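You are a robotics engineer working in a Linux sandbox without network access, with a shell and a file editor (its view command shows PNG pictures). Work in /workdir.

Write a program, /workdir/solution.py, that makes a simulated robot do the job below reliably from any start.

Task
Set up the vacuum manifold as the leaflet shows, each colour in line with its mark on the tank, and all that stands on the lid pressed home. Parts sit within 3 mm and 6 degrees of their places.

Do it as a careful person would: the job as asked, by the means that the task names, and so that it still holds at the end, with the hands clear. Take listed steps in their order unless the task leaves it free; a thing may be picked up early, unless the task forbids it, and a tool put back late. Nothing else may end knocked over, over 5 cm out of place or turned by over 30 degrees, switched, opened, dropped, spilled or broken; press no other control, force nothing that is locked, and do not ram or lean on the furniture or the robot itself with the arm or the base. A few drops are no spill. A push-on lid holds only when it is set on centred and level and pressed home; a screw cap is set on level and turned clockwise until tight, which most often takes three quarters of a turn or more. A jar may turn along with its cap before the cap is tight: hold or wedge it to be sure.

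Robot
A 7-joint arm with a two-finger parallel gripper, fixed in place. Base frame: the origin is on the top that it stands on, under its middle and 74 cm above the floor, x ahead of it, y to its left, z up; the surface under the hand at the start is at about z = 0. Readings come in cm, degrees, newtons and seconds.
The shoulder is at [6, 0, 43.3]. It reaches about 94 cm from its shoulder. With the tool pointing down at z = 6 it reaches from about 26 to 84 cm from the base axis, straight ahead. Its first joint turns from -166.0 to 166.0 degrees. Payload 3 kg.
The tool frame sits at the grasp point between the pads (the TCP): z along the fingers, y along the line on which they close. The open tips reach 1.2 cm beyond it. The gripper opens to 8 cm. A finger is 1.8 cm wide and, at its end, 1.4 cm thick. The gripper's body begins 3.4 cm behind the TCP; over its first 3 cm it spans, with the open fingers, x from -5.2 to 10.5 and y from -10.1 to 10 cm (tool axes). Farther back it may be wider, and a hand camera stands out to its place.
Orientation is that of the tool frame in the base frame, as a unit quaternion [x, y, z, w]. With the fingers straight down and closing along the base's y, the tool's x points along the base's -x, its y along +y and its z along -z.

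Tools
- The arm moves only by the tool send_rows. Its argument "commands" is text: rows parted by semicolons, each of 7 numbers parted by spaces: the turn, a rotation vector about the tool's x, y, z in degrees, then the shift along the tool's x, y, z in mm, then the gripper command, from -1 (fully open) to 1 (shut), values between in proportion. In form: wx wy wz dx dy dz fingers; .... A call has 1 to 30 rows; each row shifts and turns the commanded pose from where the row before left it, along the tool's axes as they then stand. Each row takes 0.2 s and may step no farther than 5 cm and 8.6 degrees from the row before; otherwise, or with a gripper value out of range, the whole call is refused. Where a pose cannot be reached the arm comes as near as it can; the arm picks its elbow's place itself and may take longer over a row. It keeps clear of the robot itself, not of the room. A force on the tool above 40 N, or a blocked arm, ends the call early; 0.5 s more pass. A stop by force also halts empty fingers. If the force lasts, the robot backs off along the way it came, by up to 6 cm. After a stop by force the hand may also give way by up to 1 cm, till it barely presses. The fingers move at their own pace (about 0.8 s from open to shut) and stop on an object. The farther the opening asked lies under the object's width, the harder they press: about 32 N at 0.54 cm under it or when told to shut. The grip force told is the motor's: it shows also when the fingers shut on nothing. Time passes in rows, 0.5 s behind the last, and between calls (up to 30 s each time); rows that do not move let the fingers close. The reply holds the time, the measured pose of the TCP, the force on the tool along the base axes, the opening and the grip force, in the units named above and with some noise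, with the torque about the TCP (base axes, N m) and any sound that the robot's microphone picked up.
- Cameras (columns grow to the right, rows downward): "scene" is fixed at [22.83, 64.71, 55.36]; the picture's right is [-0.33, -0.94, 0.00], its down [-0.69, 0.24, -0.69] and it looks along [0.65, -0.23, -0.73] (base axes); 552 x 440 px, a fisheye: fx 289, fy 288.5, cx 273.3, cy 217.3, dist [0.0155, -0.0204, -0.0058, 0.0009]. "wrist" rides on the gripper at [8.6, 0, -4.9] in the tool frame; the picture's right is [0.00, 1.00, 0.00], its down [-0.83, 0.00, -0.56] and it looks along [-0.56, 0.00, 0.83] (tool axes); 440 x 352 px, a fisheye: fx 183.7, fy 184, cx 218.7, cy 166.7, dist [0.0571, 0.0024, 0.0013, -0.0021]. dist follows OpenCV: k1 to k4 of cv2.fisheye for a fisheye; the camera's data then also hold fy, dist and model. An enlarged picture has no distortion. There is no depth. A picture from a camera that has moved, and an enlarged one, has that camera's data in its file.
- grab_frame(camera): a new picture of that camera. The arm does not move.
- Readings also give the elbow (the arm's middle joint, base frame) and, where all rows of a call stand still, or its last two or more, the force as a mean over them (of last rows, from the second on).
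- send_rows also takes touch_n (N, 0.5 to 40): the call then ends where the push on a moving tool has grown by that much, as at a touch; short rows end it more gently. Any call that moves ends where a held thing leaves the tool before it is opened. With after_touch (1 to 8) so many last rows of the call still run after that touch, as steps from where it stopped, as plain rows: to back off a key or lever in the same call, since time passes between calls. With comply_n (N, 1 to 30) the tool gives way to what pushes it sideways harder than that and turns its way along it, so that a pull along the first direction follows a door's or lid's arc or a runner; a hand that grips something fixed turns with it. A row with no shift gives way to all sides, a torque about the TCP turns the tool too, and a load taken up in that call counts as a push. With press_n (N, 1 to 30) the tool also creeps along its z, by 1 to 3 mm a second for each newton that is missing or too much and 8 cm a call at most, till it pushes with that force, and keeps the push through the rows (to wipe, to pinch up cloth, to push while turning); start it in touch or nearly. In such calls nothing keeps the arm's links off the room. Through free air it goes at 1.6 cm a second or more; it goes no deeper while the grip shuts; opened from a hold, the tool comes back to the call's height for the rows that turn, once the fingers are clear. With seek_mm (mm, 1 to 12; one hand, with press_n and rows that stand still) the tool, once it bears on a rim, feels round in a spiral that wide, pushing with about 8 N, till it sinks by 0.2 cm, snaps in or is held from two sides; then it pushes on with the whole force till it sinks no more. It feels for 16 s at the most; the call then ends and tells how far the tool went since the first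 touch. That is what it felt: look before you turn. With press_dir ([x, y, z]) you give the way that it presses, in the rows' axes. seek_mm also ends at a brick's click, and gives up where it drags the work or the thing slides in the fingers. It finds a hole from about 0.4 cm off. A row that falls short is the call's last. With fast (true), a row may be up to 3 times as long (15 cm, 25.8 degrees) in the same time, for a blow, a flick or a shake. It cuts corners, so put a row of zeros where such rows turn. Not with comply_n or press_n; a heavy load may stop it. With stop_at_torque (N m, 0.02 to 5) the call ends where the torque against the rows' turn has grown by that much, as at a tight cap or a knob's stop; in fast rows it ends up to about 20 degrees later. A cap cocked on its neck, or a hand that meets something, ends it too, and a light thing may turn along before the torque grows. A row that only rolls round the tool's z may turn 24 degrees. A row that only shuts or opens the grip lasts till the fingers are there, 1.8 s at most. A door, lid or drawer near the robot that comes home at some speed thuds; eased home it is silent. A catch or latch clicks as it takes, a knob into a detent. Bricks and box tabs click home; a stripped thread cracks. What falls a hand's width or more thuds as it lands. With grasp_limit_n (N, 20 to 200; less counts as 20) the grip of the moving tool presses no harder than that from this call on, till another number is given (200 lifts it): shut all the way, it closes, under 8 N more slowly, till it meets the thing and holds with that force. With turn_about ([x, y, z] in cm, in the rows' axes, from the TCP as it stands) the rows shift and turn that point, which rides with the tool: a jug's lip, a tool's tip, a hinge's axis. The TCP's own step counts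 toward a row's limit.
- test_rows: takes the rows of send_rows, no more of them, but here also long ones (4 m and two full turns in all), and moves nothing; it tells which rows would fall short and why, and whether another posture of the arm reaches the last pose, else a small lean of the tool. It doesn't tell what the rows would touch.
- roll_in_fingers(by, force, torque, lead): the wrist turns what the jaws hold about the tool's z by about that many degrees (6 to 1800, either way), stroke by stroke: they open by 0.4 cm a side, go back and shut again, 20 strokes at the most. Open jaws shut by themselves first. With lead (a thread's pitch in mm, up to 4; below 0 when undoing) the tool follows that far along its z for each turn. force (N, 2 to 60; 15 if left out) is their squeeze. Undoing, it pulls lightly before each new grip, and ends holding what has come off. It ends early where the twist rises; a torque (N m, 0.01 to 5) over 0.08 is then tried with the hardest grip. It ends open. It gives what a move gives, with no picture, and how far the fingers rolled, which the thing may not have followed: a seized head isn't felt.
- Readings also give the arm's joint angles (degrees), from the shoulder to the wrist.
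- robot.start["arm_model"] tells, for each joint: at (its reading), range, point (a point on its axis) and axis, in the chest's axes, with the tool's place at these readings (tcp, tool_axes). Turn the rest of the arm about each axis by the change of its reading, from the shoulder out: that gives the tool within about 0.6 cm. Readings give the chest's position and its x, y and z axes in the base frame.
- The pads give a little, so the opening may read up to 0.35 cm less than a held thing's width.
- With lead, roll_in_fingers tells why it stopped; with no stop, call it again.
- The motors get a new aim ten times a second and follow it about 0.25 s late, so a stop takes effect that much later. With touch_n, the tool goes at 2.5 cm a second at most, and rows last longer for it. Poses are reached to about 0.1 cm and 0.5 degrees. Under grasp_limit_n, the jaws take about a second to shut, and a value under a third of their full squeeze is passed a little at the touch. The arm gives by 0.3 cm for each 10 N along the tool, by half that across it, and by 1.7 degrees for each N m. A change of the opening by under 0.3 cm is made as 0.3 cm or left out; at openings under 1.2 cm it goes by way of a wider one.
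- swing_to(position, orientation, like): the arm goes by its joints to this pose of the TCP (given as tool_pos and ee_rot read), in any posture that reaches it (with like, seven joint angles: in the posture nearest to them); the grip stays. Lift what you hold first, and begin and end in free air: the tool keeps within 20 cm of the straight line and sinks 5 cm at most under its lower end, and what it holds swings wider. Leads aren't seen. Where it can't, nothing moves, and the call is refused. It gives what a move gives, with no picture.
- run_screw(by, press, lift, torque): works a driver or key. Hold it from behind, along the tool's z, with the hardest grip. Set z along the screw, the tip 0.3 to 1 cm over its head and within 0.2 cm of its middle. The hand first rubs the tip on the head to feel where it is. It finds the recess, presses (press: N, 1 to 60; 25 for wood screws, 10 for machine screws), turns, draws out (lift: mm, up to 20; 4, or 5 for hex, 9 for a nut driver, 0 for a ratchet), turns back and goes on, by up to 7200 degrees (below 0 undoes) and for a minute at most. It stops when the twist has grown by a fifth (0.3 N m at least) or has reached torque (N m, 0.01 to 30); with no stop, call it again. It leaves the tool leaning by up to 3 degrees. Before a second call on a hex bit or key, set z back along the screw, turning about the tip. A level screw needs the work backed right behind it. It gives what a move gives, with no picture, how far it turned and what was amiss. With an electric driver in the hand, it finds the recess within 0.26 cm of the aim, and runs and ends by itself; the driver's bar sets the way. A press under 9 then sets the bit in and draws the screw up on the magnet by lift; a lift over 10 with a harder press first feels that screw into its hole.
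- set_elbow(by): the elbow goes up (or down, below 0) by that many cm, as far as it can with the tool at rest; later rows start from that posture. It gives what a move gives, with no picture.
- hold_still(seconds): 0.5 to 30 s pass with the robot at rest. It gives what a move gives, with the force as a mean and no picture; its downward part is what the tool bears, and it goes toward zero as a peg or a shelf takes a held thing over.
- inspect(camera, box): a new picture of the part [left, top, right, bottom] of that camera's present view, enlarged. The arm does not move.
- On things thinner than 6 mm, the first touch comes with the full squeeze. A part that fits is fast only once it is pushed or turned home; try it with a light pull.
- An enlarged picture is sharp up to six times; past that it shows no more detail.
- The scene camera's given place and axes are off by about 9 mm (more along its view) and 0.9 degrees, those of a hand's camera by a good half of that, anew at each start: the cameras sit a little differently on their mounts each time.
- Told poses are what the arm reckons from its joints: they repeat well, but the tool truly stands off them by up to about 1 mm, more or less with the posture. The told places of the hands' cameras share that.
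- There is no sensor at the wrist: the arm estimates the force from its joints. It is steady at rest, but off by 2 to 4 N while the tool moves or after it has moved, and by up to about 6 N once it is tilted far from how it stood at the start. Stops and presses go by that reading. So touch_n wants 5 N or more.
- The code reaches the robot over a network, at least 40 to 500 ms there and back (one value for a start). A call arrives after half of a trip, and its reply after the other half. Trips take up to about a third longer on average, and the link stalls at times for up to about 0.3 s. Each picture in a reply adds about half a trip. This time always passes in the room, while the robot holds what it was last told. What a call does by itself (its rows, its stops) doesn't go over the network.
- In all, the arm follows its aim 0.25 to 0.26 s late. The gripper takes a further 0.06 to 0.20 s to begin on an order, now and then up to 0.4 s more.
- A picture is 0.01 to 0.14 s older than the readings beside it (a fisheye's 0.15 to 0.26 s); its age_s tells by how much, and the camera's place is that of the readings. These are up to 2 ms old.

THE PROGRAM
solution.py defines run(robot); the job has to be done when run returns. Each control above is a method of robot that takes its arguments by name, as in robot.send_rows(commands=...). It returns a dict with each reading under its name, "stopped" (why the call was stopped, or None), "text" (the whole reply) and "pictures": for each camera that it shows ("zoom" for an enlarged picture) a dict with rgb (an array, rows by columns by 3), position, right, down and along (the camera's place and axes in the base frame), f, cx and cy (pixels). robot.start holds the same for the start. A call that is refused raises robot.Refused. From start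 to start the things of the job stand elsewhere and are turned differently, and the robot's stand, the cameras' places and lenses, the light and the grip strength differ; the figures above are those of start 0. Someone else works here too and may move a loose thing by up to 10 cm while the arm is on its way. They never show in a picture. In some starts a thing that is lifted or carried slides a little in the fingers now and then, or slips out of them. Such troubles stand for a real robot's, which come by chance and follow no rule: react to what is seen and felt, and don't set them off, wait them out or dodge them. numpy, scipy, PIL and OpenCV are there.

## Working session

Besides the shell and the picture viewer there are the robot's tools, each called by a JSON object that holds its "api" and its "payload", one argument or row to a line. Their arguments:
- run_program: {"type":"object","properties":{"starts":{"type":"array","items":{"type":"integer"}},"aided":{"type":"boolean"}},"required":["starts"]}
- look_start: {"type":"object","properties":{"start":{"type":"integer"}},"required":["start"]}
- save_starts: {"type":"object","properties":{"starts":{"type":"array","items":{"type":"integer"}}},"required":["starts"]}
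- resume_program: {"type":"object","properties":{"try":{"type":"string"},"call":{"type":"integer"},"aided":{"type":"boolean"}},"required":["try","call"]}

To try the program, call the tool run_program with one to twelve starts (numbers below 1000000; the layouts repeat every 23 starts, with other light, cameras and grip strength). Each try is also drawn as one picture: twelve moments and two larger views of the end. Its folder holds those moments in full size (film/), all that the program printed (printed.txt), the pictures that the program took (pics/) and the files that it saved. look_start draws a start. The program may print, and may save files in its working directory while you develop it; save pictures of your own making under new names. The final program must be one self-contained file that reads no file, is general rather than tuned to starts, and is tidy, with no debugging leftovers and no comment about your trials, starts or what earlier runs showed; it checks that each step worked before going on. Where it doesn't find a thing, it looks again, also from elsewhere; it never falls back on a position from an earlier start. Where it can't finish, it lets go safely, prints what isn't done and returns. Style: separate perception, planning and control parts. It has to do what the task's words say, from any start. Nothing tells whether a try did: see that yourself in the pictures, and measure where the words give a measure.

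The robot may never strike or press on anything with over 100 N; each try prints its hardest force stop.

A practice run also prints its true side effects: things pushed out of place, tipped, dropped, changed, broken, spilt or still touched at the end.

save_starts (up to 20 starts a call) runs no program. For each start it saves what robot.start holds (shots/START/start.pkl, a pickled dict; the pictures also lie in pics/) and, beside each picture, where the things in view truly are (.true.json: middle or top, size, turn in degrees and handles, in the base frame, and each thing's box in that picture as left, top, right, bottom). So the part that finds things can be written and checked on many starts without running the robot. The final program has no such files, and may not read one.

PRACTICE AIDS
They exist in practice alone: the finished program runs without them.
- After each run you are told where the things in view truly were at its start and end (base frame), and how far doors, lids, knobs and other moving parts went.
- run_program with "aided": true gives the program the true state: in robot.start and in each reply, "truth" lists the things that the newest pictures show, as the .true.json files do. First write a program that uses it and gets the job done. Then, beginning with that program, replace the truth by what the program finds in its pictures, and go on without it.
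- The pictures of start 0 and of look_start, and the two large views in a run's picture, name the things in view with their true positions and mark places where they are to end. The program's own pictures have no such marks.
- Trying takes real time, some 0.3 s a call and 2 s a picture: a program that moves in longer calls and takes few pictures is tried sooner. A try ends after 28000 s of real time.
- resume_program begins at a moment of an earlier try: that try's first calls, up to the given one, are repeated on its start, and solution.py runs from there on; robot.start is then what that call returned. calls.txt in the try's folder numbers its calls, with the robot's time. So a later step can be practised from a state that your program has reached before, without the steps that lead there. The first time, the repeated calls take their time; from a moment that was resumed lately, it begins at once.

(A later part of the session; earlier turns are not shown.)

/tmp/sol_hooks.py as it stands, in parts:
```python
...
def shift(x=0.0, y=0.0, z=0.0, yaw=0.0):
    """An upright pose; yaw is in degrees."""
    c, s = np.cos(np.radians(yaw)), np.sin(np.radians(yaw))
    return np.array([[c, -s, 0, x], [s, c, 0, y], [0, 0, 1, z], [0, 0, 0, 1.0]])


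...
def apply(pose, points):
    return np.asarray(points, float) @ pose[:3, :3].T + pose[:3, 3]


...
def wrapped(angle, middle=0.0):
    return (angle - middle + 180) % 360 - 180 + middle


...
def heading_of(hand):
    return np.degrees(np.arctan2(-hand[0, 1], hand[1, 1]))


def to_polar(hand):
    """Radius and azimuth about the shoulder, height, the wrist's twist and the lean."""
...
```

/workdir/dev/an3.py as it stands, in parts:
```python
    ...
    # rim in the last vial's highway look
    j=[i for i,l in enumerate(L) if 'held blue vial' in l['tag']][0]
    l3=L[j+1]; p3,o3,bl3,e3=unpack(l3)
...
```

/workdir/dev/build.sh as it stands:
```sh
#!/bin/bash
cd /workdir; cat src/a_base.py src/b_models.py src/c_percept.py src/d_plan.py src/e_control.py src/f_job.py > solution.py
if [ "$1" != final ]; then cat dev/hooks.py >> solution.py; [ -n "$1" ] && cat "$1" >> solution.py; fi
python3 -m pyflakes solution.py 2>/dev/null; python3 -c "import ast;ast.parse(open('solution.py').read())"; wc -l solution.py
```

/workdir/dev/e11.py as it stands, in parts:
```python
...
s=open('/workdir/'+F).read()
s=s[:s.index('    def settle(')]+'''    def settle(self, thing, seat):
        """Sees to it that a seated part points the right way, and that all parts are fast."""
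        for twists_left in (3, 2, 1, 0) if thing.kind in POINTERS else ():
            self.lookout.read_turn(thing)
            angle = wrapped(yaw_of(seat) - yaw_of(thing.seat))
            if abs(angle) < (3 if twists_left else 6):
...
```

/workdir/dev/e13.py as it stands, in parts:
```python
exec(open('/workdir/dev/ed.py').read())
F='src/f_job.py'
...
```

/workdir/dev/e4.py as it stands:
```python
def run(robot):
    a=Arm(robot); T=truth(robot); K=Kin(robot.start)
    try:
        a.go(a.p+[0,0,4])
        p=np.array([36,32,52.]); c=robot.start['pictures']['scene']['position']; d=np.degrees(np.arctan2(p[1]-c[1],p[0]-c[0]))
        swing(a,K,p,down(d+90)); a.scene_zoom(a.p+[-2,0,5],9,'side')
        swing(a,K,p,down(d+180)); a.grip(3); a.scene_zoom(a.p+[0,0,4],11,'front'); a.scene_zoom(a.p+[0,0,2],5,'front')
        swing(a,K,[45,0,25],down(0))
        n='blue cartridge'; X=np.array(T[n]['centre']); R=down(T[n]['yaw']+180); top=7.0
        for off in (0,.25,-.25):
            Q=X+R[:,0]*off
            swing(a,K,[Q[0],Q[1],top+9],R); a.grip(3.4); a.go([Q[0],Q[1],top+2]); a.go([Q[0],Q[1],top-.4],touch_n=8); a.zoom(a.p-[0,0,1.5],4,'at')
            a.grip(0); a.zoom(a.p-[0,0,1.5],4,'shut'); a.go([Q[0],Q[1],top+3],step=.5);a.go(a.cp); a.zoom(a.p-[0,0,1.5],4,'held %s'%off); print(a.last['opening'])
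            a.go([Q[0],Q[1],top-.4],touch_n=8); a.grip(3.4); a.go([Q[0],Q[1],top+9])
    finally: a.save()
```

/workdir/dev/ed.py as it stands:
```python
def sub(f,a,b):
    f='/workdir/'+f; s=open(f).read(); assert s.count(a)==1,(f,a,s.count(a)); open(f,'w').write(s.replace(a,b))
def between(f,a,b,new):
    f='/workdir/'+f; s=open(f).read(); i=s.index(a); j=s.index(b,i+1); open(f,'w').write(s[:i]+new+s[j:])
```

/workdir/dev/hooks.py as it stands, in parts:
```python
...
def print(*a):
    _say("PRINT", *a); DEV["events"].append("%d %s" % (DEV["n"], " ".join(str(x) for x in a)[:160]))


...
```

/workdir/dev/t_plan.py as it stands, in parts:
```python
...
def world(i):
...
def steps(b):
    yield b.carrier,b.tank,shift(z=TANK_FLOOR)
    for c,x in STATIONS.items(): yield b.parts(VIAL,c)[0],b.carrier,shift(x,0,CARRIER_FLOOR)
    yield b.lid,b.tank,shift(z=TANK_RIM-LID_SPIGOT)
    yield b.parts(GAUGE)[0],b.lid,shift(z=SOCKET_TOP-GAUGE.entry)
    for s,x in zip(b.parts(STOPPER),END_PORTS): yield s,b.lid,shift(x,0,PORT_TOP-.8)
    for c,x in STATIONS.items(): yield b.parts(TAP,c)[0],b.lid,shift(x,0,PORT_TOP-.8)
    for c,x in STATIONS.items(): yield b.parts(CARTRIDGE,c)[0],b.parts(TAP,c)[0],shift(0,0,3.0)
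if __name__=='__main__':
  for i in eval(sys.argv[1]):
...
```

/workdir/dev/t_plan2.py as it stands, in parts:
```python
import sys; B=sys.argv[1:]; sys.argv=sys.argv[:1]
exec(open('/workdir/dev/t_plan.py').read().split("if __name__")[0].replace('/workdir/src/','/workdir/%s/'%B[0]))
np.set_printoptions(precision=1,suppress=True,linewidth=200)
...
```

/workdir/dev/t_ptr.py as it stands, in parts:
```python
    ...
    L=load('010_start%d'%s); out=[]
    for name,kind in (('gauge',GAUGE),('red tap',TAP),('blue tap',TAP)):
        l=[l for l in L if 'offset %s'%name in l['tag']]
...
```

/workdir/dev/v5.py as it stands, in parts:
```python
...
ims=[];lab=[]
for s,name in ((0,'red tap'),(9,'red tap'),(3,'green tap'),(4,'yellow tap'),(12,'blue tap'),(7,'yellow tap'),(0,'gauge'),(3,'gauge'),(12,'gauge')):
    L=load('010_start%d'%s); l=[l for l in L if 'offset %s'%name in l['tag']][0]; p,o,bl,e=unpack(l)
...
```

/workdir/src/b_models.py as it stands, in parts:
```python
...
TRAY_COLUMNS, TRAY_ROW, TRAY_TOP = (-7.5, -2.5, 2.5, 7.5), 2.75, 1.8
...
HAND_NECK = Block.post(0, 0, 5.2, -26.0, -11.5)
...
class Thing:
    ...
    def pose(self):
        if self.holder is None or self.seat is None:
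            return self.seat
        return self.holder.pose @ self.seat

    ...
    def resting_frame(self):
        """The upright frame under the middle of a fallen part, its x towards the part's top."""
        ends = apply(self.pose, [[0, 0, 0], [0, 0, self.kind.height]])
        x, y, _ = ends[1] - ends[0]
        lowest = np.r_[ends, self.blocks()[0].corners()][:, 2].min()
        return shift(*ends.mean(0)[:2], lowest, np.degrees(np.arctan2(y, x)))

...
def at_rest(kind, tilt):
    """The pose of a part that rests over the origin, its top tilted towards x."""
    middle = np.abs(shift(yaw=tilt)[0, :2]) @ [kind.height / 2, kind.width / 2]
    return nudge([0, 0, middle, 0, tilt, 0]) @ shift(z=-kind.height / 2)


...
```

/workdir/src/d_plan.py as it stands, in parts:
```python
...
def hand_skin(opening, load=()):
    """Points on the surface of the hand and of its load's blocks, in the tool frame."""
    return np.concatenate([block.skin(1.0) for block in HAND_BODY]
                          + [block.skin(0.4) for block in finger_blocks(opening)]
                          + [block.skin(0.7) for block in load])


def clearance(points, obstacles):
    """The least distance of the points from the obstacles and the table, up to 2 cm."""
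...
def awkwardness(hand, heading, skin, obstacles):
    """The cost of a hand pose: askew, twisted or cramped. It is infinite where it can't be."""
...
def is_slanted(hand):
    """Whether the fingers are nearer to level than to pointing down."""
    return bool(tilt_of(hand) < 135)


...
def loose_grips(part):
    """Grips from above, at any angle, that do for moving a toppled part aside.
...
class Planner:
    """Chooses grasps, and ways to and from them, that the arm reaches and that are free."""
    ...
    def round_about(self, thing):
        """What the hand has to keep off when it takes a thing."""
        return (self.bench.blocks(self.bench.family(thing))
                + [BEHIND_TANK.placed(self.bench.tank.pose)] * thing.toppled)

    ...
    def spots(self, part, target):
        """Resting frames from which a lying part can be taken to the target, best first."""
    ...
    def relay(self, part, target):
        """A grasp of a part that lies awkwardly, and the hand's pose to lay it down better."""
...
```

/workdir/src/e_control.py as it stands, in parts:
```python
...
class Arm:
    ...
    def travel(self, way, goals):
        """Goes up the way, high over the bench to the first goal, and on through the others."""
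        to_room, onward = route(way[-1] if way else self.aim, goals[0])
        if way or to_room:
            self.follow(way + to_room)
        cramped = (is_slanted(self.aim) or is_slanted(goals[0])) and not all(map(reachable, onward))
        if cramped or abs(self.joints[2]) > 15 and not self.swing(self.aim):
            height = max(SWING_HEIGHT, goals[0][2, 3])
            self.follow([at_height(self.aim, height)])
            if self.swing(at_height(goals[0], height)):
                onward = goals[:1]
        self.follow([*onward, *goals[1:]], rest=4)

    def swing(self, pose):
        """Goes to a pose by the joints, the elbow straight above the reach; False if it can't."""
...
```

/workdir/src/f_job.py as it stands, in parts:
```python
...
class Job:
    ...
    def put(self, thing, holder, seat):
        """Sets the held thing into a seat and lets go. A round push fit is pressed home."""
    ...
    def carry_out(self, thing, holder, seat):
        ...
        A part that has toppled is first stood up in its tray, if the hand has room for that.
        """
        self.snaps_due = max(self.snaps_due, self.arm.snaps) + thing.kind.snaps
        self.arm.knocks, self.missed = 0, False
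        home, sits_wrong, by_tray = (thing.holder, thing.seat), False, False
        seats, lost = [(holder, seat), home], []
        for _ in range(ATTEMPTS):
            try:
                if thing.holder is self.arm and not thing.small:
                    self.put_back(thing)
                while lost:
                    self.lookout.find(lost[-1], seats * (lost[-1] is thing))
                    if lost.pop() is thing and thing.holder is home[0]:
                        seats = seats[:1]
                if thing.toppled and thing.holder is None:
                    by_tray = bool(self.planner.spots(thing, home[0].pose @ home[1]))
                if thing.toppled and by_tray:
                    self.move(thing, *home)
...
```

```bash
cd /workdir; export OMP_NUM_THREADS=1 OPENBLAS_NUM_THREADS=1; cat > dev/t_case.py <<'EOF'
import sys; sys.argv=sys.argv[:1]
exec(open('/workdir/dev/t_plan.py').read().split("if __name__")[0])
np.set_printoptions(precision=1,suppress=True,linewidth=200)
# start, name, centre, truth yaw, on tray, placed
CASES=[(11,'blue cartridge',(48.8,1.3),-54,0,['carrier','lid','red tap','blue tap']),
       (19,'yellow cartridge',(39.6,-15.1),-166,1,['carrier','lid','yellow tap']),
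       (2,'stopper',(52.9,-8.2),179,0,['carrier','lid']),
       (6,'green tap',(73.6,-5.4),-49,1,['carrier','lid','blue vial','red tap'])]
for i,name,xy,yaw,on,placed in CASES:
  for dy in (0,90):
    b=world(i); P=Planner(b); S=list(steps(b))
    for th,h,seat in S:
        if th.name in placed: th.put(h.pose@seat,h)
    th,h,seat=[s for s in S if s[0].name==name][0]; home=th.pose
    th.put(shift(*xy,TRAY_TOP*on,yaw+dy)@at_rest(th.kind,90)); th.toppled=True
    others,frame=P.round_about(th),th.resting_frame(); best=[]
    for cost,hand,op,last in loose_grips(th):
        w=frame@hand; sk=hand_skin(op,[HAND_NECK]); pts=apply(w,sk)
        room=clearance(pts,others)
        best.append((room,awkwardness(w,0,sk,others)<np.inf,op,to_polar(w)[3:],wrapped(2*heading_of(hand))/2))
    best.sort(key=lambda t:-t[0]); sp=P.spots(th,home if name!='stopper' else h.pose@seat)
    try: P.relay(th,home if name!='stopper' else h.pose@seat); ok=True
    except Stuck: ok=False
    print(i,name,dy,'relay',ok,'spots',len(sp),'free',sum(t[1] for t in best),'of',len(best),[('%.2f'%t[0],t[1],'%.1f'%t[2],t[3],round(t[4])) for t in best[:3]],flush=True)
EOF
python3 dev/t_case.py; grep -h "FOUND" -A0 runs/036_start19/log.txt | tail -1
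```

```text
11 blue cartridge 0 relay False spots 25 free 0 of 264 [('0.02', False, '3.5', array([-109.3,  -30. ]), -15), ('0.00', False, '3.5', array([70.7, 15. ]), -15), ('0.00', False, '2.8', array([ 58.4, -30. ]), 0)]
11 blue cartridge 90 relay True spots 25 free 6 of 264 [('0.20', np.True_, '4.6', array([-62.2, -30. ]), 30), ('0.20', False, '4.0', array([117.8,   0. ]), 30), ('0.20', np.True_, '4.4', array([117.8,  15. ]), 30)]
19 yellow cartridge 0 relay True spots 56 free 5 of 264 [('0.53', np.True_, '4.0', array([108.8,   0. ]), 30), ('0.45', np.True_, '4.4', array([108.8, -15. ]), 30), ('0.40', np.True_, '6.0', array([ 93.8, -15. ]), 45)]
19 yellow cartridge 90 relay True spots 56 free 3 of 264 [('0.20', np.True_, '2.8', array([54.7, 15. ]), 0), ('0.20', False, '6.0', array([ 9.7, 15. ]), 45), ('0.20', np.True_, '3.4', array([-110.3,  -15. ]), -15)]
2 stopper 0 relay False spots 53 free 0 of 360 [('0.00', False, '2.5', array([-188.9,  -30. ]), 0), ('0.00', False, '2.5', array([-188.9,  -15. ]), 0), ('0.00', False, '2.5', array([-188.9,    0. ]), 0)]
2 stopper 90 relay False spots 53 free 0 of 360 [('0.00', False, '2.5', array([ 81.4, -30. ]), 0), ('0.00', False, '2.5', array([ 81.4, -15. ]), 0), ('0.00', False, '2.5', array([81.4,  0. ]), 0)]
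6 green tap 0 relay True spots 59 free 49 of 350 [('0.20', np.True_, '5.1', array([ -0., -15.]), 45), ('0.20', np.True_, '5.1', array([-0.,  0.]), 45), ('0.20', np.True_, '6.7', array([-15., -15.]), 60)]
6 green tap 90 relay True spots 59 free 72 of 350 [('0.20', np.True_, '4.3', array([-46.1, -15. ]), 0), ('0.20', np.True_, '4.8', array([-61.1, -15. ]), 15), ('0.20', np.True_, '6.7', array([-106.1,  -15. ]), 60)]
[329 736] EVENT   FOUND yellow cartridge [ 39.59 -15.08   2.59] went [-1.69 -1.82] tilt 90 calls 15 err (array([ 0.01, -0.02,  0.01]), 90)
```

```bash
cd /workdir; cat > /tmp/e.py <<'EOF'
exec(open('/workdir/dev/ed.py').read())
sub('src/e_control.py','''        cramped = (is_slanted(self.aim) or is_slanted(goals[0])) and not all(map(reachable, onward))
        if cramped or abs(self.joints[2]) > 15 and not self.swing(self.aim):
''','''        slanted = is_slanted(self.aim) or is_slanted(goals[0])
        if slanted or abs(self.joints[2]) > 15 and not self.swing(self.aim):
''')
sub('src/e_control.py','''        """Goes up the way, high over the bench to the first goal, and on through the others."""
''','''        """Goes up the way, high over the bench to the first goal, and on through the others.

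        A slanted hand crosses by the joints, since rows would lead them to their ends.
        """
''')
sub('src/f_job.py','''                if thing.holder is self.arm and not thing.small:
''','''                if thing.holder is self.arm and not thing.small and (lost or self.missed):
''')
EOF
python3 /tmp/e.py; sed -i 's/^KINDS_TO_DROP = .*; N_DROPS/KINDS_TO_DROP = ["tap", "tap", "tap", "cartridge"]; N_DROPS/' dev/x_lie.py; dev/build.sh dev/x_lie.py; sed -n '/def travel/,/def swing/p' src/e_control.py
```

```text
2279 solution.py
    def travel(self, way, goals):
        """Goes up the way, high over the bench to the first goal, and on through the others.

        A slanted hand crosses by the joints, since rows would lead them to their ends.
        """
        to_room, onward = route(way[-1] if way else self.aim, goals[0])
        if way or to_room:
            self.follow(way + to_room)
        slanted = is_slanted(self.aim) or is_slanted(goals[0])
        if slanted or abs(self.joints[2]) > 15 and not self.swing(self.aim):
            height = max(SWING_HEIGHT, goals[0][2, 3])
            self.follow([at_height(self.aim, height)])
            if self.swing(at_height(goals[0], height)):
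                onward = goals[:1]
        self.follow([*onward, *goals[1:]], rest=4)

    def swing(self, pose):
```

{"api": "run_program", "payload": {
  "starts": [2,6,15,19],
  "aided": true
}}

```text
start 2: the program ran to its end; ended at 856 s after 368 calls; force stops 0; side effects: none; picture: runs/037_start2/film.png
truly, at the start (base frame, cm): manifold tank middle [51.0, -13.7, 4.3], turned 180.0 degrees; vial carrier middle [78.5, -14.5, 3.2], turned 154.0 degrees; manifold lid middle [19.6, -18.5, 1.9], turned 175.0 degrees; red vial middle [68.2, -1.6, 3.3], turned -171.0 degrees; yellow vial middle [78.1, 0.0, 3.3], turned -171.0 degrees; green vial middle [63.3, -2.4, 3.3], turned -171.0 degrees; blue vial middle [73.2, -0.8, 3.3], turned -171.0 degrees; red tap middle [72.2, 4.9, 2.9], turned -171.0 degrees; red cartridge middle [26.4, 1.1, 4.3], turned 163.0 degrees; yellow tap middle [62.4, 3.3, 2.9], turned -171.0 degrees; yellow cartridge middle [36.0, -1.8, 4.3], turned 163.0 degrees; green tap middle [77.2, 5.7, 2.9], turned -171.0 degrees; green cartridge middle [31.2, -0.4, 4.3], turned 163.0 degrees; blue tap middle [67.3, 4.1, 2.9], turned -171.0 degrees; blue cartridge middle [40.8, -3.2, 4.3], turned 163.0 degrees; black stopper middle [42.4, 2.1, 2.3], turned 163.0 degrees
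truly, at the end (base frame, cm): manifold tank middle [51.0, -13.7, 4.3], turned 180.0 degrees; vial carrier middle [52.2, -13.8, 4.4], turned 180.0 degrees; manifold lid middle [52.0, -13.6, 9.9], turned 180.0 degrees; red vial middle [68.2, -1.6, 3.3], turned -171.0 degrees; yellow vial middle [78.1, 0.0, 3.3], turned -171.0 degrees; green vial middle [63.3, -2.4, 3.3], turned -171.0 degrees; blue vial middle [73.2, -0.8, 3.3], turned -171.0 degrees; red tap middle [72.2, 4.9, 2.9], turned -171.0 degrees; red cartridge middle [26.4, 1.1, 4.3], turned 163.0 degrees; yellow tap middle [62.4, 3.3, 2.9], turned -171.0 degrees; yellow cartridge middle [36.0, -1.8, 4.3], turned 163.0 degrees; green tap middle [79.0, -9.5, 1.0], turned 7.0 degrees; green cartridge middle [31.2, -0.4, 4.3], turned 163.0 degrees; blue tap middle [45.2, -13.3, 11.7], turned 178.0 degrees; blue cartridge middle [40.7, -3.2, 4.3], turned 66.0 degrees; black stopper middle [42.4, 2.1, 2.3], turned 163.0 degrees
snaps 1 events 51

start 6: the program ran to its end; ended at 723 s after 373 calls; force stops 0; side effects: none; picture: runs/037_start6/film.png
truly, at the start (base frame, cm): manifold tank middle [54.9, -17.9, 4.3], turned 178.0 degrees; vial carrier middle [85.6, -17.1, 3.2], turned 165.0 degrees; manifold lid middle [22.4, -24.5, 1.9], turned -179.0 degrees; red vial middle [70.7, -6.7, 3.3], turned -174.0 degrees; yellow vial middle [80.7, -5.7, 3.3], turned -174.0 degrees; green vial middle [65.8, -7.2, 3.3], turned -174.0 degrees; blue vial middle [75.7, -6.2, 3.3], turned -174.0 degrees; red tap middle [75.1, -0.4, 2.9], turned -174.0 degrees; red cartridge middle [27.3, -3.1, 4.3], turned -168.0 degrees; yellow tap middle [65.2, -1.5, 2.9], turned -174.0 degrees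; yellow cartridge middle [37.1, -0.9, 4.3], turned -168.0 degrees; green tap middle [80.1, 0.1, 2.9], turned -174.0 degrees; green cartridge middle [32.2, -2.0, 4.3], turned -168.0 degrees; blue tap middle [70.1, -1.0, 2.9], turned -174.0 degrees; blue cartridge middle [42.0, 0.1, 4.3], turned -168.0 degrees; black stopper middle [40.8, 5.5, 2.3], turned -168.0 degrees
truly, at the end (base frame, cm): manifold tank middle [54.9, -17.9, 4.3], turned 178.0 degrees; vial carrier middle [56.1, -17.8, 4.4], turned 178.0 degrees; manifold lid middle [56.0, -17.8, 9.9], turned 178.0 degrees; red vial middle [70.7, -6.7, 3.3], turned -174.0 degrees; yellow vial middle [80.7, -5.7, 3.3], turned -174.0 degrees; green vial middle [65.7, -7.2, 3.3], turned -174.0 degrees; blue vial middle [75.7, -6.2, 3.3], turned -174.0 degrees; red tap middle [62.8, -17.7, 11.7], turned 178.0 degrees; red cartridge middle [27.3, -3.1, 4.3], turned -168.0 degrees; yellow tap middle [59.6, -17.6, 11.7], turned 177.0 degrees; yellow cartridge middle [37.1, -0.9, 4.3], turned -168.0 degrees; green tap middle [52.4, -17.3, 11.7], turned 178.0 degrees; green cartridge middle [52.4, -17.6, 16.1], turned -101.0 degrees; blue tap middle [70.1, -1.0, 2.9], turned -174.0 degrees; blue cartridge middle [42.0, 0.1, 4.3], turned -168.0 degrees; black stopper middle [40.8, 5.5, 2.3], turned -168.0 degrees
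snaps 4 events 26

start 15: the program ran to its end; ended at 878 s after 364 calls; force stops 0; side effects: none; picture: runs/037_start15/film.png
truly, at the start (base frame, cm): manifold tank middle [19.0, 52.5, 4.3], turned -97.0 degrees; vial carrier middle [18.4, 81.1, 3.2], turned -65.0 degrees; manifold lid middle [20.3, 21.3, 1.9], turned -68.0 degrees; red vial middle [3.5, 64.0, 3.3], turned -63.0 degrees; yellow vial middle [-1.0, 72.9, 3.3], turned -63.0 degrees; green vial middle [5.8, 59.6, 3.3], turned -63.0 degrees; blue vial middle [1.2, 68.5, 3.3], turned -63.0 degrees; red tap middle [-3.9, 65.8, 2.9], turned -63.0 degrees; red cartridge middle [7.0, 32.1, 4.3], turned -74.0 degrees; yellow tap middle [0.6, 56.9, 2.9], turned -63.0 degrees; yellow cartridge middle [4.3, 41.7, 4.3], turned -74.0 degrees; green tap middle [-6.2, 70.3, 2.9], turned -63.0 degrees; green cartridge middle [5.6, 36.9, 4.3], turned -74.0 degrees; blue tap middle [-1.6, 61.4, 2.9], turned -63.0 degrees; blue cartridge middle [2.9, 46.6, 4.3], turned -74.0 degrees; black stopper middle [-2.4, 45.1, 2.3], turned -74.0 degrees
truly, at the end (base frame, cm): manifold tank middle [19.0, 52.5, 4.3], turned -97.0 degrees; vial carrier middle [19.2, 53.5, 4.4], turned -96.0 degrees; manifold lid middle [19.0, 53.6, 9.9], turned -97.0 degrees; red vial middle [3.5, 64.0, 3.3], turned -63.0 degrees; yellow vial middle [-1.0, 72.9, 3.3], turned -63.0 degrees; green vial middle [5.8, 59.5, 3.3], turned -63.0 degrees; blue vial middle [1.2, 68.5, 3.3], turned -63.0 degrees; red tap middle [-3.9, 65.8, 2.9], turned -63.0 degrees; red cartridge middle [7.9, 31.2, 4.3], turned -83.0 degrees; yellow tap middle [19.1, 57.2, 11.7], turned -97.0 degrees; yellow cartridge middle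 [6.5, 41.1, 4.3], turned -82.0 degrees; green tap middle [18.3, 50.1, 11.7], turned -98.0 degrees; green cartridge middle [18.6, 50.1, 16.1], turned -154.0 degrees; blue tap middle [-3.9, 51.9, 1.0], turned -135.0 degrees; blue cartridge middle [6.0, 46.0, 4.3], turned -84.0 degrees; black stopper middle [0.5, 45.3, 2.3], turned -81.0 degrees
snaps 3 events 49

start 19: the program ran to its end; ended at 769 s after 360 calls; force stops 0; side effects: none; picture: runs/037_start19/film.png
truly, at the start (base frame, cm): manifold tank middle [41.2, -32.3, 4.3], turned 134.0 degrees; vial carrier middle [66.4, -50.7, 3.2], turned 132.0 degrees; manifold lid middle [22.3, -9.7, 1.9], turned 135.0 degrees; red vial middle [67.7, -36.5, 3.3], turned 154.0 degrees; yellow vial middle [76.7, -40.9, 3.3], turned 154.0 degrees; green vial middle [63.2, -34.3, 3.3], turned 154.0 degrees; blue vial middle [72.2, -38.7, 3.3], turned 154.0 degrees; red tap middle [74.7, -33.5, 2.9], turned 154.0 degrees; red cartridge middle [31.4, -4.6, 4.3], turned 133.0 degrees; yellow tap middle [65.8, -29.1, 2.9], turned 154.0 degrees; yellow cartridge middle [38.2, -11.8, 4.3], turned 133.0 degrees; green cartridge middle [34.8, -8.2, 4.3], turned 133.0 degrees; blue tap middle [70.3, -31.3, 2.9], turned 154.0 degrees; blue cartridge middle [41.7, -15.5, 4.3], turned 133.0 degrees; black stopper middle [45.7, -11.7, 2.3], turned 133.0 degrees; black stopper middle [42.2, -8.1, 2.3], turned 133.0 degrees
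truly, at the end (base frame, cm): manifold tank middle [41.2, -32.3, 4.3], turned 134.0 degrees; vial carrier middle [42.0, -33.2, 4.4], turned 134.0 degrees; manifold lid middle [42.1, -33.1, 9.9], turned 134.0 degrees; red vial middle [67.7, -36.5, 3.3], turned 154.0 degrees; yellow vial middle [76.7, -40.9, 3.3], turned 154.0 degrees; green vial middle [63.2, -34.3, 3.3], turned 154.0 degrees; blue vial middle [72.2, -38.7, 3.3], turned 154.0 degrees; red tap middle [47.0, -37.8, 11.7], turned 133.0 degrees; red cartridge middle [46.8, -38.1, 16.1], turned -159.0 degrees; yellow tap middle [44.8, -35.5, 11.7], turned 133.0 degrees; yellow cartridge middle [38.2, -11.8, 4.3], turned 133.0 degrees; green tap middle [79.2, -35.7, 2.9], turned 154.0 degrees; green cartridge middle [34.8, -8.2, 4.3], turned 133.0 degrees; blue tap middle [52.1, -21.8, 1.0], turned -161.0 degrees; blue cartridge middle [41.7, -15.5, 4.3], turned 133.0 degrees; black stopper middle [45.7, -11.7, 2.3], turned 133.0 degrees
snaps 3 events 52
```

```bash
cd /workdir; ls runs | tail -5; grep -v "slid\|not right\|slipped out\|TRUE seated\|heard: thud" runs/037*/events.txt | cut -c1-220 | head -120
```

```text
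036_start6
037_start15
037_start19
037_start2
037_start6
runs/037_start15/events.txt:29    TRUE held carrier [ 0.05 -0.01  0.35] yaw 0.4 tilt 0/0.1
runs/037_start15/events.txt:69 SLIP yellow tap at [ 1.44 56.28 19.69]
runs/037_start15/events.txt:91   FOUND yellow tap [ 0.38 55.21  2.44] went [-1.68  0.95] tilt 90 calls 17 err (array([ 0.02, -0.11,  0.06]), 90)
runs/037_start15/events.txt:97   PUT toppled yellow tap into vial tray lean 65
runs/037_start15/events.txt:118    TRUE held yellow tap [-0.04  0.14  0.14] yaw -12.4 tilt 1/0.4
runs/037_start15/events.txt:121    TRUE held yellow tap [0.   0.14 0.08] yaw -11.9 tilt 1/0.2
runs/037_start15/events.txt:130 twist yellow tap 12.3
runs/037_start15/events.txt:150 RECOVERED yellow tap
runs/037_start15/events.txt:191 SLIP blue tap at [ 3.13 52.72 17.55]
runs/037_start15/events.txt:208   FOUND blue tap [-1.63 49.52  1.52] went [-5.62 -1.58] tilt 80 calls 12 err (array([ 0.13, -0.32, -0.42]), 81)
runs/037_start15/events.txt:208   RELAY blue tap phi 90 lean -15 op 7.9 to [19.   25.48]
runs/037_start15/events.txt:214 Trying again, because the blue tap is not where it was.
runs/037_start15/events.txt:231   FOUND blue tap [-4.28 51.53  1.27] went [-2.64  2.01] tilt 111 calls 12 err (array([-0.22, -0.33, -0.27]), 111)
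runs/037_start15/events.txt:237   PUT toppled blue tap into lid lean 75
runs/037_start15/events.txt:239 out of reach, approached as far as the arm can: row 22 (row 22: joint  [24.1, 98.4, 76.3, 158.9, -163.5, 157.1, 118.9]
runs/037_start15/events.txt:239 Trying again, because the arm fell short of its aim.
runs/037_start15/events.txt:239   PUT toppled blue tap into lid lean 75
runs/037_start15/events.txt:241 out of reach, approached as far as the arm can: row 3 (row 3: joint 2, [23.1, 98.5, 78.5, 163.8, -161.5, 161.1, 118.7]
runs/037_start15/events.txt:241 Trying again, because the arm fell short of its aim.
runs/037_start15/events.txt:241   PUT toppled blue tap into lid lean 75
runs/037_start15/events.txt:243 out of reach, approached as far as the arm can: row 2 (row 2: joint 2, [23.4, 98.3, 82.0, 166.2, -157.0, 163.7, 119.8]
runs/037_start15/events.txt:243 Trying again, because the arm fell short of its aim.
runs/037_start15/events.txt:243   PUT toppled blue tap into lid lean 75
runs/037_start15/events.txt:245 out of reach, approached as far as the arm can: row 2 (row 2: joint 2, [23.0, 98.5, 82.3, 167.8, -157.2, 165.0, 119.8]
runs/037_start15/events.txt:245 Trying again, because the arm fell short of its aim.
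runs/037_start15/events.txt:245   PUT toppled blue tap into lid lean 75
runs/037_start15/events.txt:247 out of reach, approached as far as the arm can: row 1 (row 1: the arm  [24.0, 98.2, 87.4, 168.4, -152.3, 166.8, 119.8]
runs/037_start15/events.txt:247 Trying again, because the arm fell short of its aim.
runs/037_start15/events.txt:247   PUT toppled blue tap into lid lean 75
runs/037_start15/events.txt:249 out of reach, approached as far as the arm can: row 1 (row 1: the arm  [24.7, 97.9, 93.0, 168.6, -148.0, 167.9, 118.6]
runs/037_start15/events.txt:249 Trying again, because the arm fell short of its aim.
runs/037_start15/events.txt:249 GAVE UP blue tap the blue tap could not be put in its place [([7.8, 35.3, 34.4], 1, 110.0)]
runs/037_start15/events.txt:261 Trying again, because the cartridge tray is not where it was.
runs/037_start15/events.txt:275 SLIP green cartridge at [ 7.61 37.29 17.22]
runs/037_start15/events.txt:296   FOUND green cartridge [12.02 36.41  1.34] went [ 2.98 -1.05] tilt 101 calls 14 err (array([-0.02, -0.01,  0.16]), 100)
runs/037_start15/events.txt:296   RELAY green cartridge phi 30 lean 0 op 4.2 to [19. 32.]
runs/037_start15/events.txt:321   FOUND green cartridge [19.46 31.85  0.85] went [1.28 1.2 ] tilt 89 calls 13 err (array([ 0.04, -0.05, -0.05]), 89)
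runs/037_start15/events.txt:327   PUT toppled green cartridge into cartridge tray lean 65
runs/037_start15/events.txt:360 RECOVERED green cartridge
runs/037_start19/events.txt:30    TRUE held carrier [0.   0.03 0.29] yaw 0.0 tilt 0/0.3
runs/037_start19/events.txt:68    TRUE held red tap [ 0.13 -0.09  0.14] yaw 28.2 tilt 1/0.3
runs/037_start19/events.txt:71    TRUE held red tap [ 0.1  -0.07  0.14] yaw 27.7 tilt 2/0.3
runs/037_start19/events.txt:79 twist red tap -31.0
runs/037_start19/events.txt:111 SLIP yellow tap at [ 61.66 -31.18  20.96]
runs/037_start19/events.txt:131   FOUND yellow tap [ 56.94 -30.3    0.65] went [-4.4  0.1] tilt 91 calls 13 err (array([-0.04, -0.  ,  0.05]), 90)
runs/037_start19/events.txt:131   RELAY yellow tap phi 0 lean -15 op 4.3 to [ 63.45 -43.22]
runs/037_start19/events.txt:165   FOUND yellow tap [ 62.92 -44.17   0.64] went [ 0.25 -0.23] tilt 90 calls 24 err (array([-0.02, -0.03,  0.06]), 90)
runs/037_start19/events.txt:172   PUT toppled yellow tap into vial tray lean 60
runs/037_start19/events.txt:196    TRUE held yellow tap [-0.1  -0.04  0.1 ] yaw -12.0 tilt 0/0.3
runs/037_start19/events.txt:199    TRUE held yellow tap [-0.11 -0.06  0.09] yaw -12.1 tilt 0/0.4
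runs/037_start19/events.txt:204 sought tap True [ 0.09 -0.06  0.21]
runs/037_start19/events.txt:211 twist yellow tap 12.2
runs/037_start19/events.txt:230 RECOVERED yellow tap
runs/037_start19/events.txt:241 SLIP blue tap at [ 53.45 -28.49  17.46]
runs/037_start19/events.txt:252   FOUND blue tap [ 52.71 -21.71   1.27] went [0.43 7.36] tilt 111 calls 11 err (array([-0.31, -0.19, -0.27]), 111)
runs/037_start19/events.txt:258   PUT toppled blue tap into lid lean 75
runs/037_start19/events.txt:261 out of reach, approached as far as the arm can: row 5 (row 5: joint 5, [-95.7, -66.9, 122.9, 146.5, 162.8, -33.0, -44.7]
runs/037_start19/events.txt:261 Trying again, because the arm fell short of its aim.
runs/037_start19/events.txt:261   PUT toppled blue tap into lid lean 75
runs/037_start19/events.txt:262 out of reach, approached as far as the arm can: row 1 (row 1: joint 5, [-92.6, -66.1, 117.9, 148.4, 163.5, -32.8, -49.4]
runs/037_start19/events.txt:262 Trying again, because the arm fell short of its aim.
runs/037_start19/events.txt:262   PUT toppled blue tap into lid lean 75
runs/037_start19/events.txt:263 out of reach, approached as far as the arm can: row 1 (row 1: joint 5, [-89.9, -64.9, 113.0, 150.1, 163.0, -32.8, -53.0]
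runs/037_start19/events.txt:263 Trying again, because the arm fell short of its aim.
runs/037_start19/events.txt:263   PUT toppled blue tap into lid lean 75
runs/037_start19/events.txt:264 out of reach, approached as far as the arm can: row 1 (row 1: joint 5, [-88.5, -64.7, 109.3, 150.6, 164.1, -32.8, -57.0]
runs/037_start19/events.txt:264 Trying again, because the arm fell short of its aim.
runs/037_start19/events.txt:264   PUT toppled blue tap into lid lean 75
runs/037_start19/events.txt:265 out of reach, approached as far as the arm can: row 1 (row 1: joint 5, [-87.2, -63.7, 107.2, 151.5, 162.6, -32.8, -57.3]
runs/037_start19/events.txt:265 Trying again, because the arm fell short of its aim.
runs/037_start19/events.txt:265   PUT toppled blue tap into lid lean 75
runs/037_start19/events.txt:266 out of reach, approached as far as the arm can: row 1 (row 1: joint 5, [-85.7, -64.2, 103.9, 151.9, 163.7, -32.8, -60.7]
runs/037_start19/events.txt:266 Trying again, because the arm fell short of its aim.
runs/037_start19/events.txt:266   PUT toppled blue tap into lid lean 75
runs/037_start19/events.txt:268 out of reach, approached as far as the arm can: row 1 (row 1: joint 5, [-85.3, -64.8, 103.2, 152.3, 164.9, -32.5, -62.1]
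runs/037_start19/events.txt:268 Trying again, because the arm fell short of its aim.
runs/037_start19/events.txt:268 GAVE UP blue tap the blue tap could not be put in its place [([31.3, -15.3, 33.3], 3, 8.0)]
runs/037_start19/events.txt:290 SLIP red cartridge at [33.44 -6.82 22.43]
runs/037_start19/events.txt:309   FOUND red cartridge [33.41 -6.86  2.61] went [0.3  1.18] tilt 90 calls 13 err (array([-0.01, -0.04, -0.01]), 90)
runs/037_start19/events.txt:317   PUT toppled red cartridge into cartridge tray lean 50
runs/037_start19/events.txt:332 sought cartridge True [ 0.01 -0.11  0.09]
runs/037_start19/events.txt:357 RECOVERED red cartridge
runs/037_start2/events.txt:69 SLIP green tap at [75.28  3.38 21.22]
runs/037_start2/events.txt:90   FOUND green tap [74.9   9.78  1.9 ] went [1.7  8.14] tilt 180 calls 15 err (array([ 0.3 , -0.28, -0.  ]), 180)
runs/037_start2/events.txt:90   RELAY green tap phi -75 lean 15 op 4.3 to [ 79.   -10.44]
runs/037_start2/events.txt:120   FOUND green tap [78.69 -9.69  1.28] went [-0.59  0.99] tilt 111 calls 16 err (array([ 0.31,  0.19, -0.28]), 111)
runs/037_start2/events.txt:120 GAVE UP green tap there is no free way to the green tap [([79.0, -9.5, 1.0], 111, 7.0)]
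runs/037_start2/events.txt:132 SLIP blue tap at [65.59  2.73 16.96]
runs/037_start2/events.txt:150   FOUND blue tap [64.3   1.15  2.5 ] went [-1.06 -0.37] tilt 90 calls 12 err (array([0.  , 0.05, 0.  ]), 90)
runs/037_start2/events.txt:150   RELAY blue tap phi 15 lean 0 op 4.4 to [ 75. -16.]
runs/037_start2/events.txt:175   FOUND blue tap [ 74.97 -16.06   0.63] went [0.66 0.28] tilt 90 calls 15 err (array([0.03, 0.06, 0.07]), 90)
runs/037_start2/events.txt:175   RELAY blue tap phi 0 lean 0 op 2.5 to [ 81.7  -15.25]
runs/037_start2/events.txt:214   FOUND blue tap [ 83.22 -15.72   0.64] went [0.02 0.04] tilt 90 calls 25 err (array([-0.02,  0.02,  0.06]), 90)
runs/037_start2/events.txt:221   PUT toppled blue tap into vial tray lean 65
runs/037_start2/events.txt:244    TRUE held blue tap [-0.02 -0.02  0.05] yaw -12.5 tilt 0/0.4
runs/037_start2/events.txt:247    TRUE held blue tap [-0.05 -0.07  0.03] yaw -12.6 tilt 0/0.5
runs/037_start2/events.txt:256 twist blue tap 13.4
runs/037_start2/events.txt:275 RECOVERED blue tap
runs/037_start2/events.txt:287 SLIP blue cartridge at [40.08 -2.62 23.81]
runs/037_start2/events.txt:311   FOUND blue cartridge [41.73 -2.68  2.62] went [-0.09  0.99] tilt 90 calls 13 err (array([-0.03, -0.02, -0.02]), 90)
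runs/037_start2/events.txt:311   RELAY blue cartridge phi -90 lean -30 op 7.9 to [ 23. -12.]
runs/037_start2/events.txt:337   FOUND blue cartridge [ 22.87 -12.07   0.92] went [-0.13  3.27] tilt 87 calls 15 err (array([-0.07,  0.07, -0.12]), 89)
runs/037_start2/events.txt:345   PUT toppled blue cartridge into cartridge tray lean 40
runs/037_start2/events.txt:358 out of reach, approached as far as the arm can: row 7 (row 7: joint 7  [-86.0, 66.0, 96.7, 147.5, -86.1, 100.8, -208.6]
runs/037_start2/events.txt:359 Trying again, because the arm fell short of its aim.
runs/037_start2/events.txt:360 out of reach, approached as far as the arm can: row 1 (row 1: joint 7  [-84.5, 44.2, 79.3, 147.8, -88.2, 73.6, -209.2]
runs/037_start2/events.txt:360 Trying again, because the arm fell short of its aim.
runs/037_start2/events.txt:361 out of reach, approached as far as the arm can: row 1 (row 1: joint 7  [-87.7, 52.4, 83.9, 148.5, -91.1, 82.2, -208.6]
runs/037_start2/events.txt:361 Trying again, because the arm fell short of its aim.
runs/037_start2/events.txt:362 out of reach, approached as far as the arm can: row 1 (row 1: joint 7  [-87.3, 47.3, 83.5, 148.5, -88.6, 77.9, -208.9]
runs/037_start2/events.txt:362 Trying again, because the arm fell short of its aim.
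runs/037_start2/events.txt:363 out of reach, approached as far as the arm can: row 1 (row 1: joint 7  [-87.7, 47.0, 84.4, 148.5, -88.0, 78.1, -208.6]
runs/037_start2/events.txt:363 Trying again, because the arm fell short of its aim.
runs/037_start2/events.txt:364 out of reach, approached as far as the arm can: row 1 (row 1: joint 7  [-91.2, 59.0, 89.8, 148.5, -90.4, 90.2, -208.9]
runs/037_start2/events.txt:364 Trying again, because the arm fell short of its aim.
runs/037_start2/events.txt:365 out of reach, approached as far as the arm can: row 1 (row 1: joint 7  [-92.2, 64.7, 92.5, 148.4, -91.6, 96.2, -208.9]
runs/037_start2/events.txt:365 Trying again, because the arm fell short of its aim.
runs/037_start2/events.txt:365 GAVE UP blue cartridge the blue cartridge could not be put in its place [([40.7, -3.2, 4.3], 0, 66.0)]
runs/037_start2/events.txt:366 out of reach, approached as far as the arm can: row 1 (row 1: joint 7  [-93.4, 57.9, 94.0, 148.2, -86.9, 91.2, -208.9]
runs/037_start2/events.txt:366 withdraw the arm fell short of its aim
```

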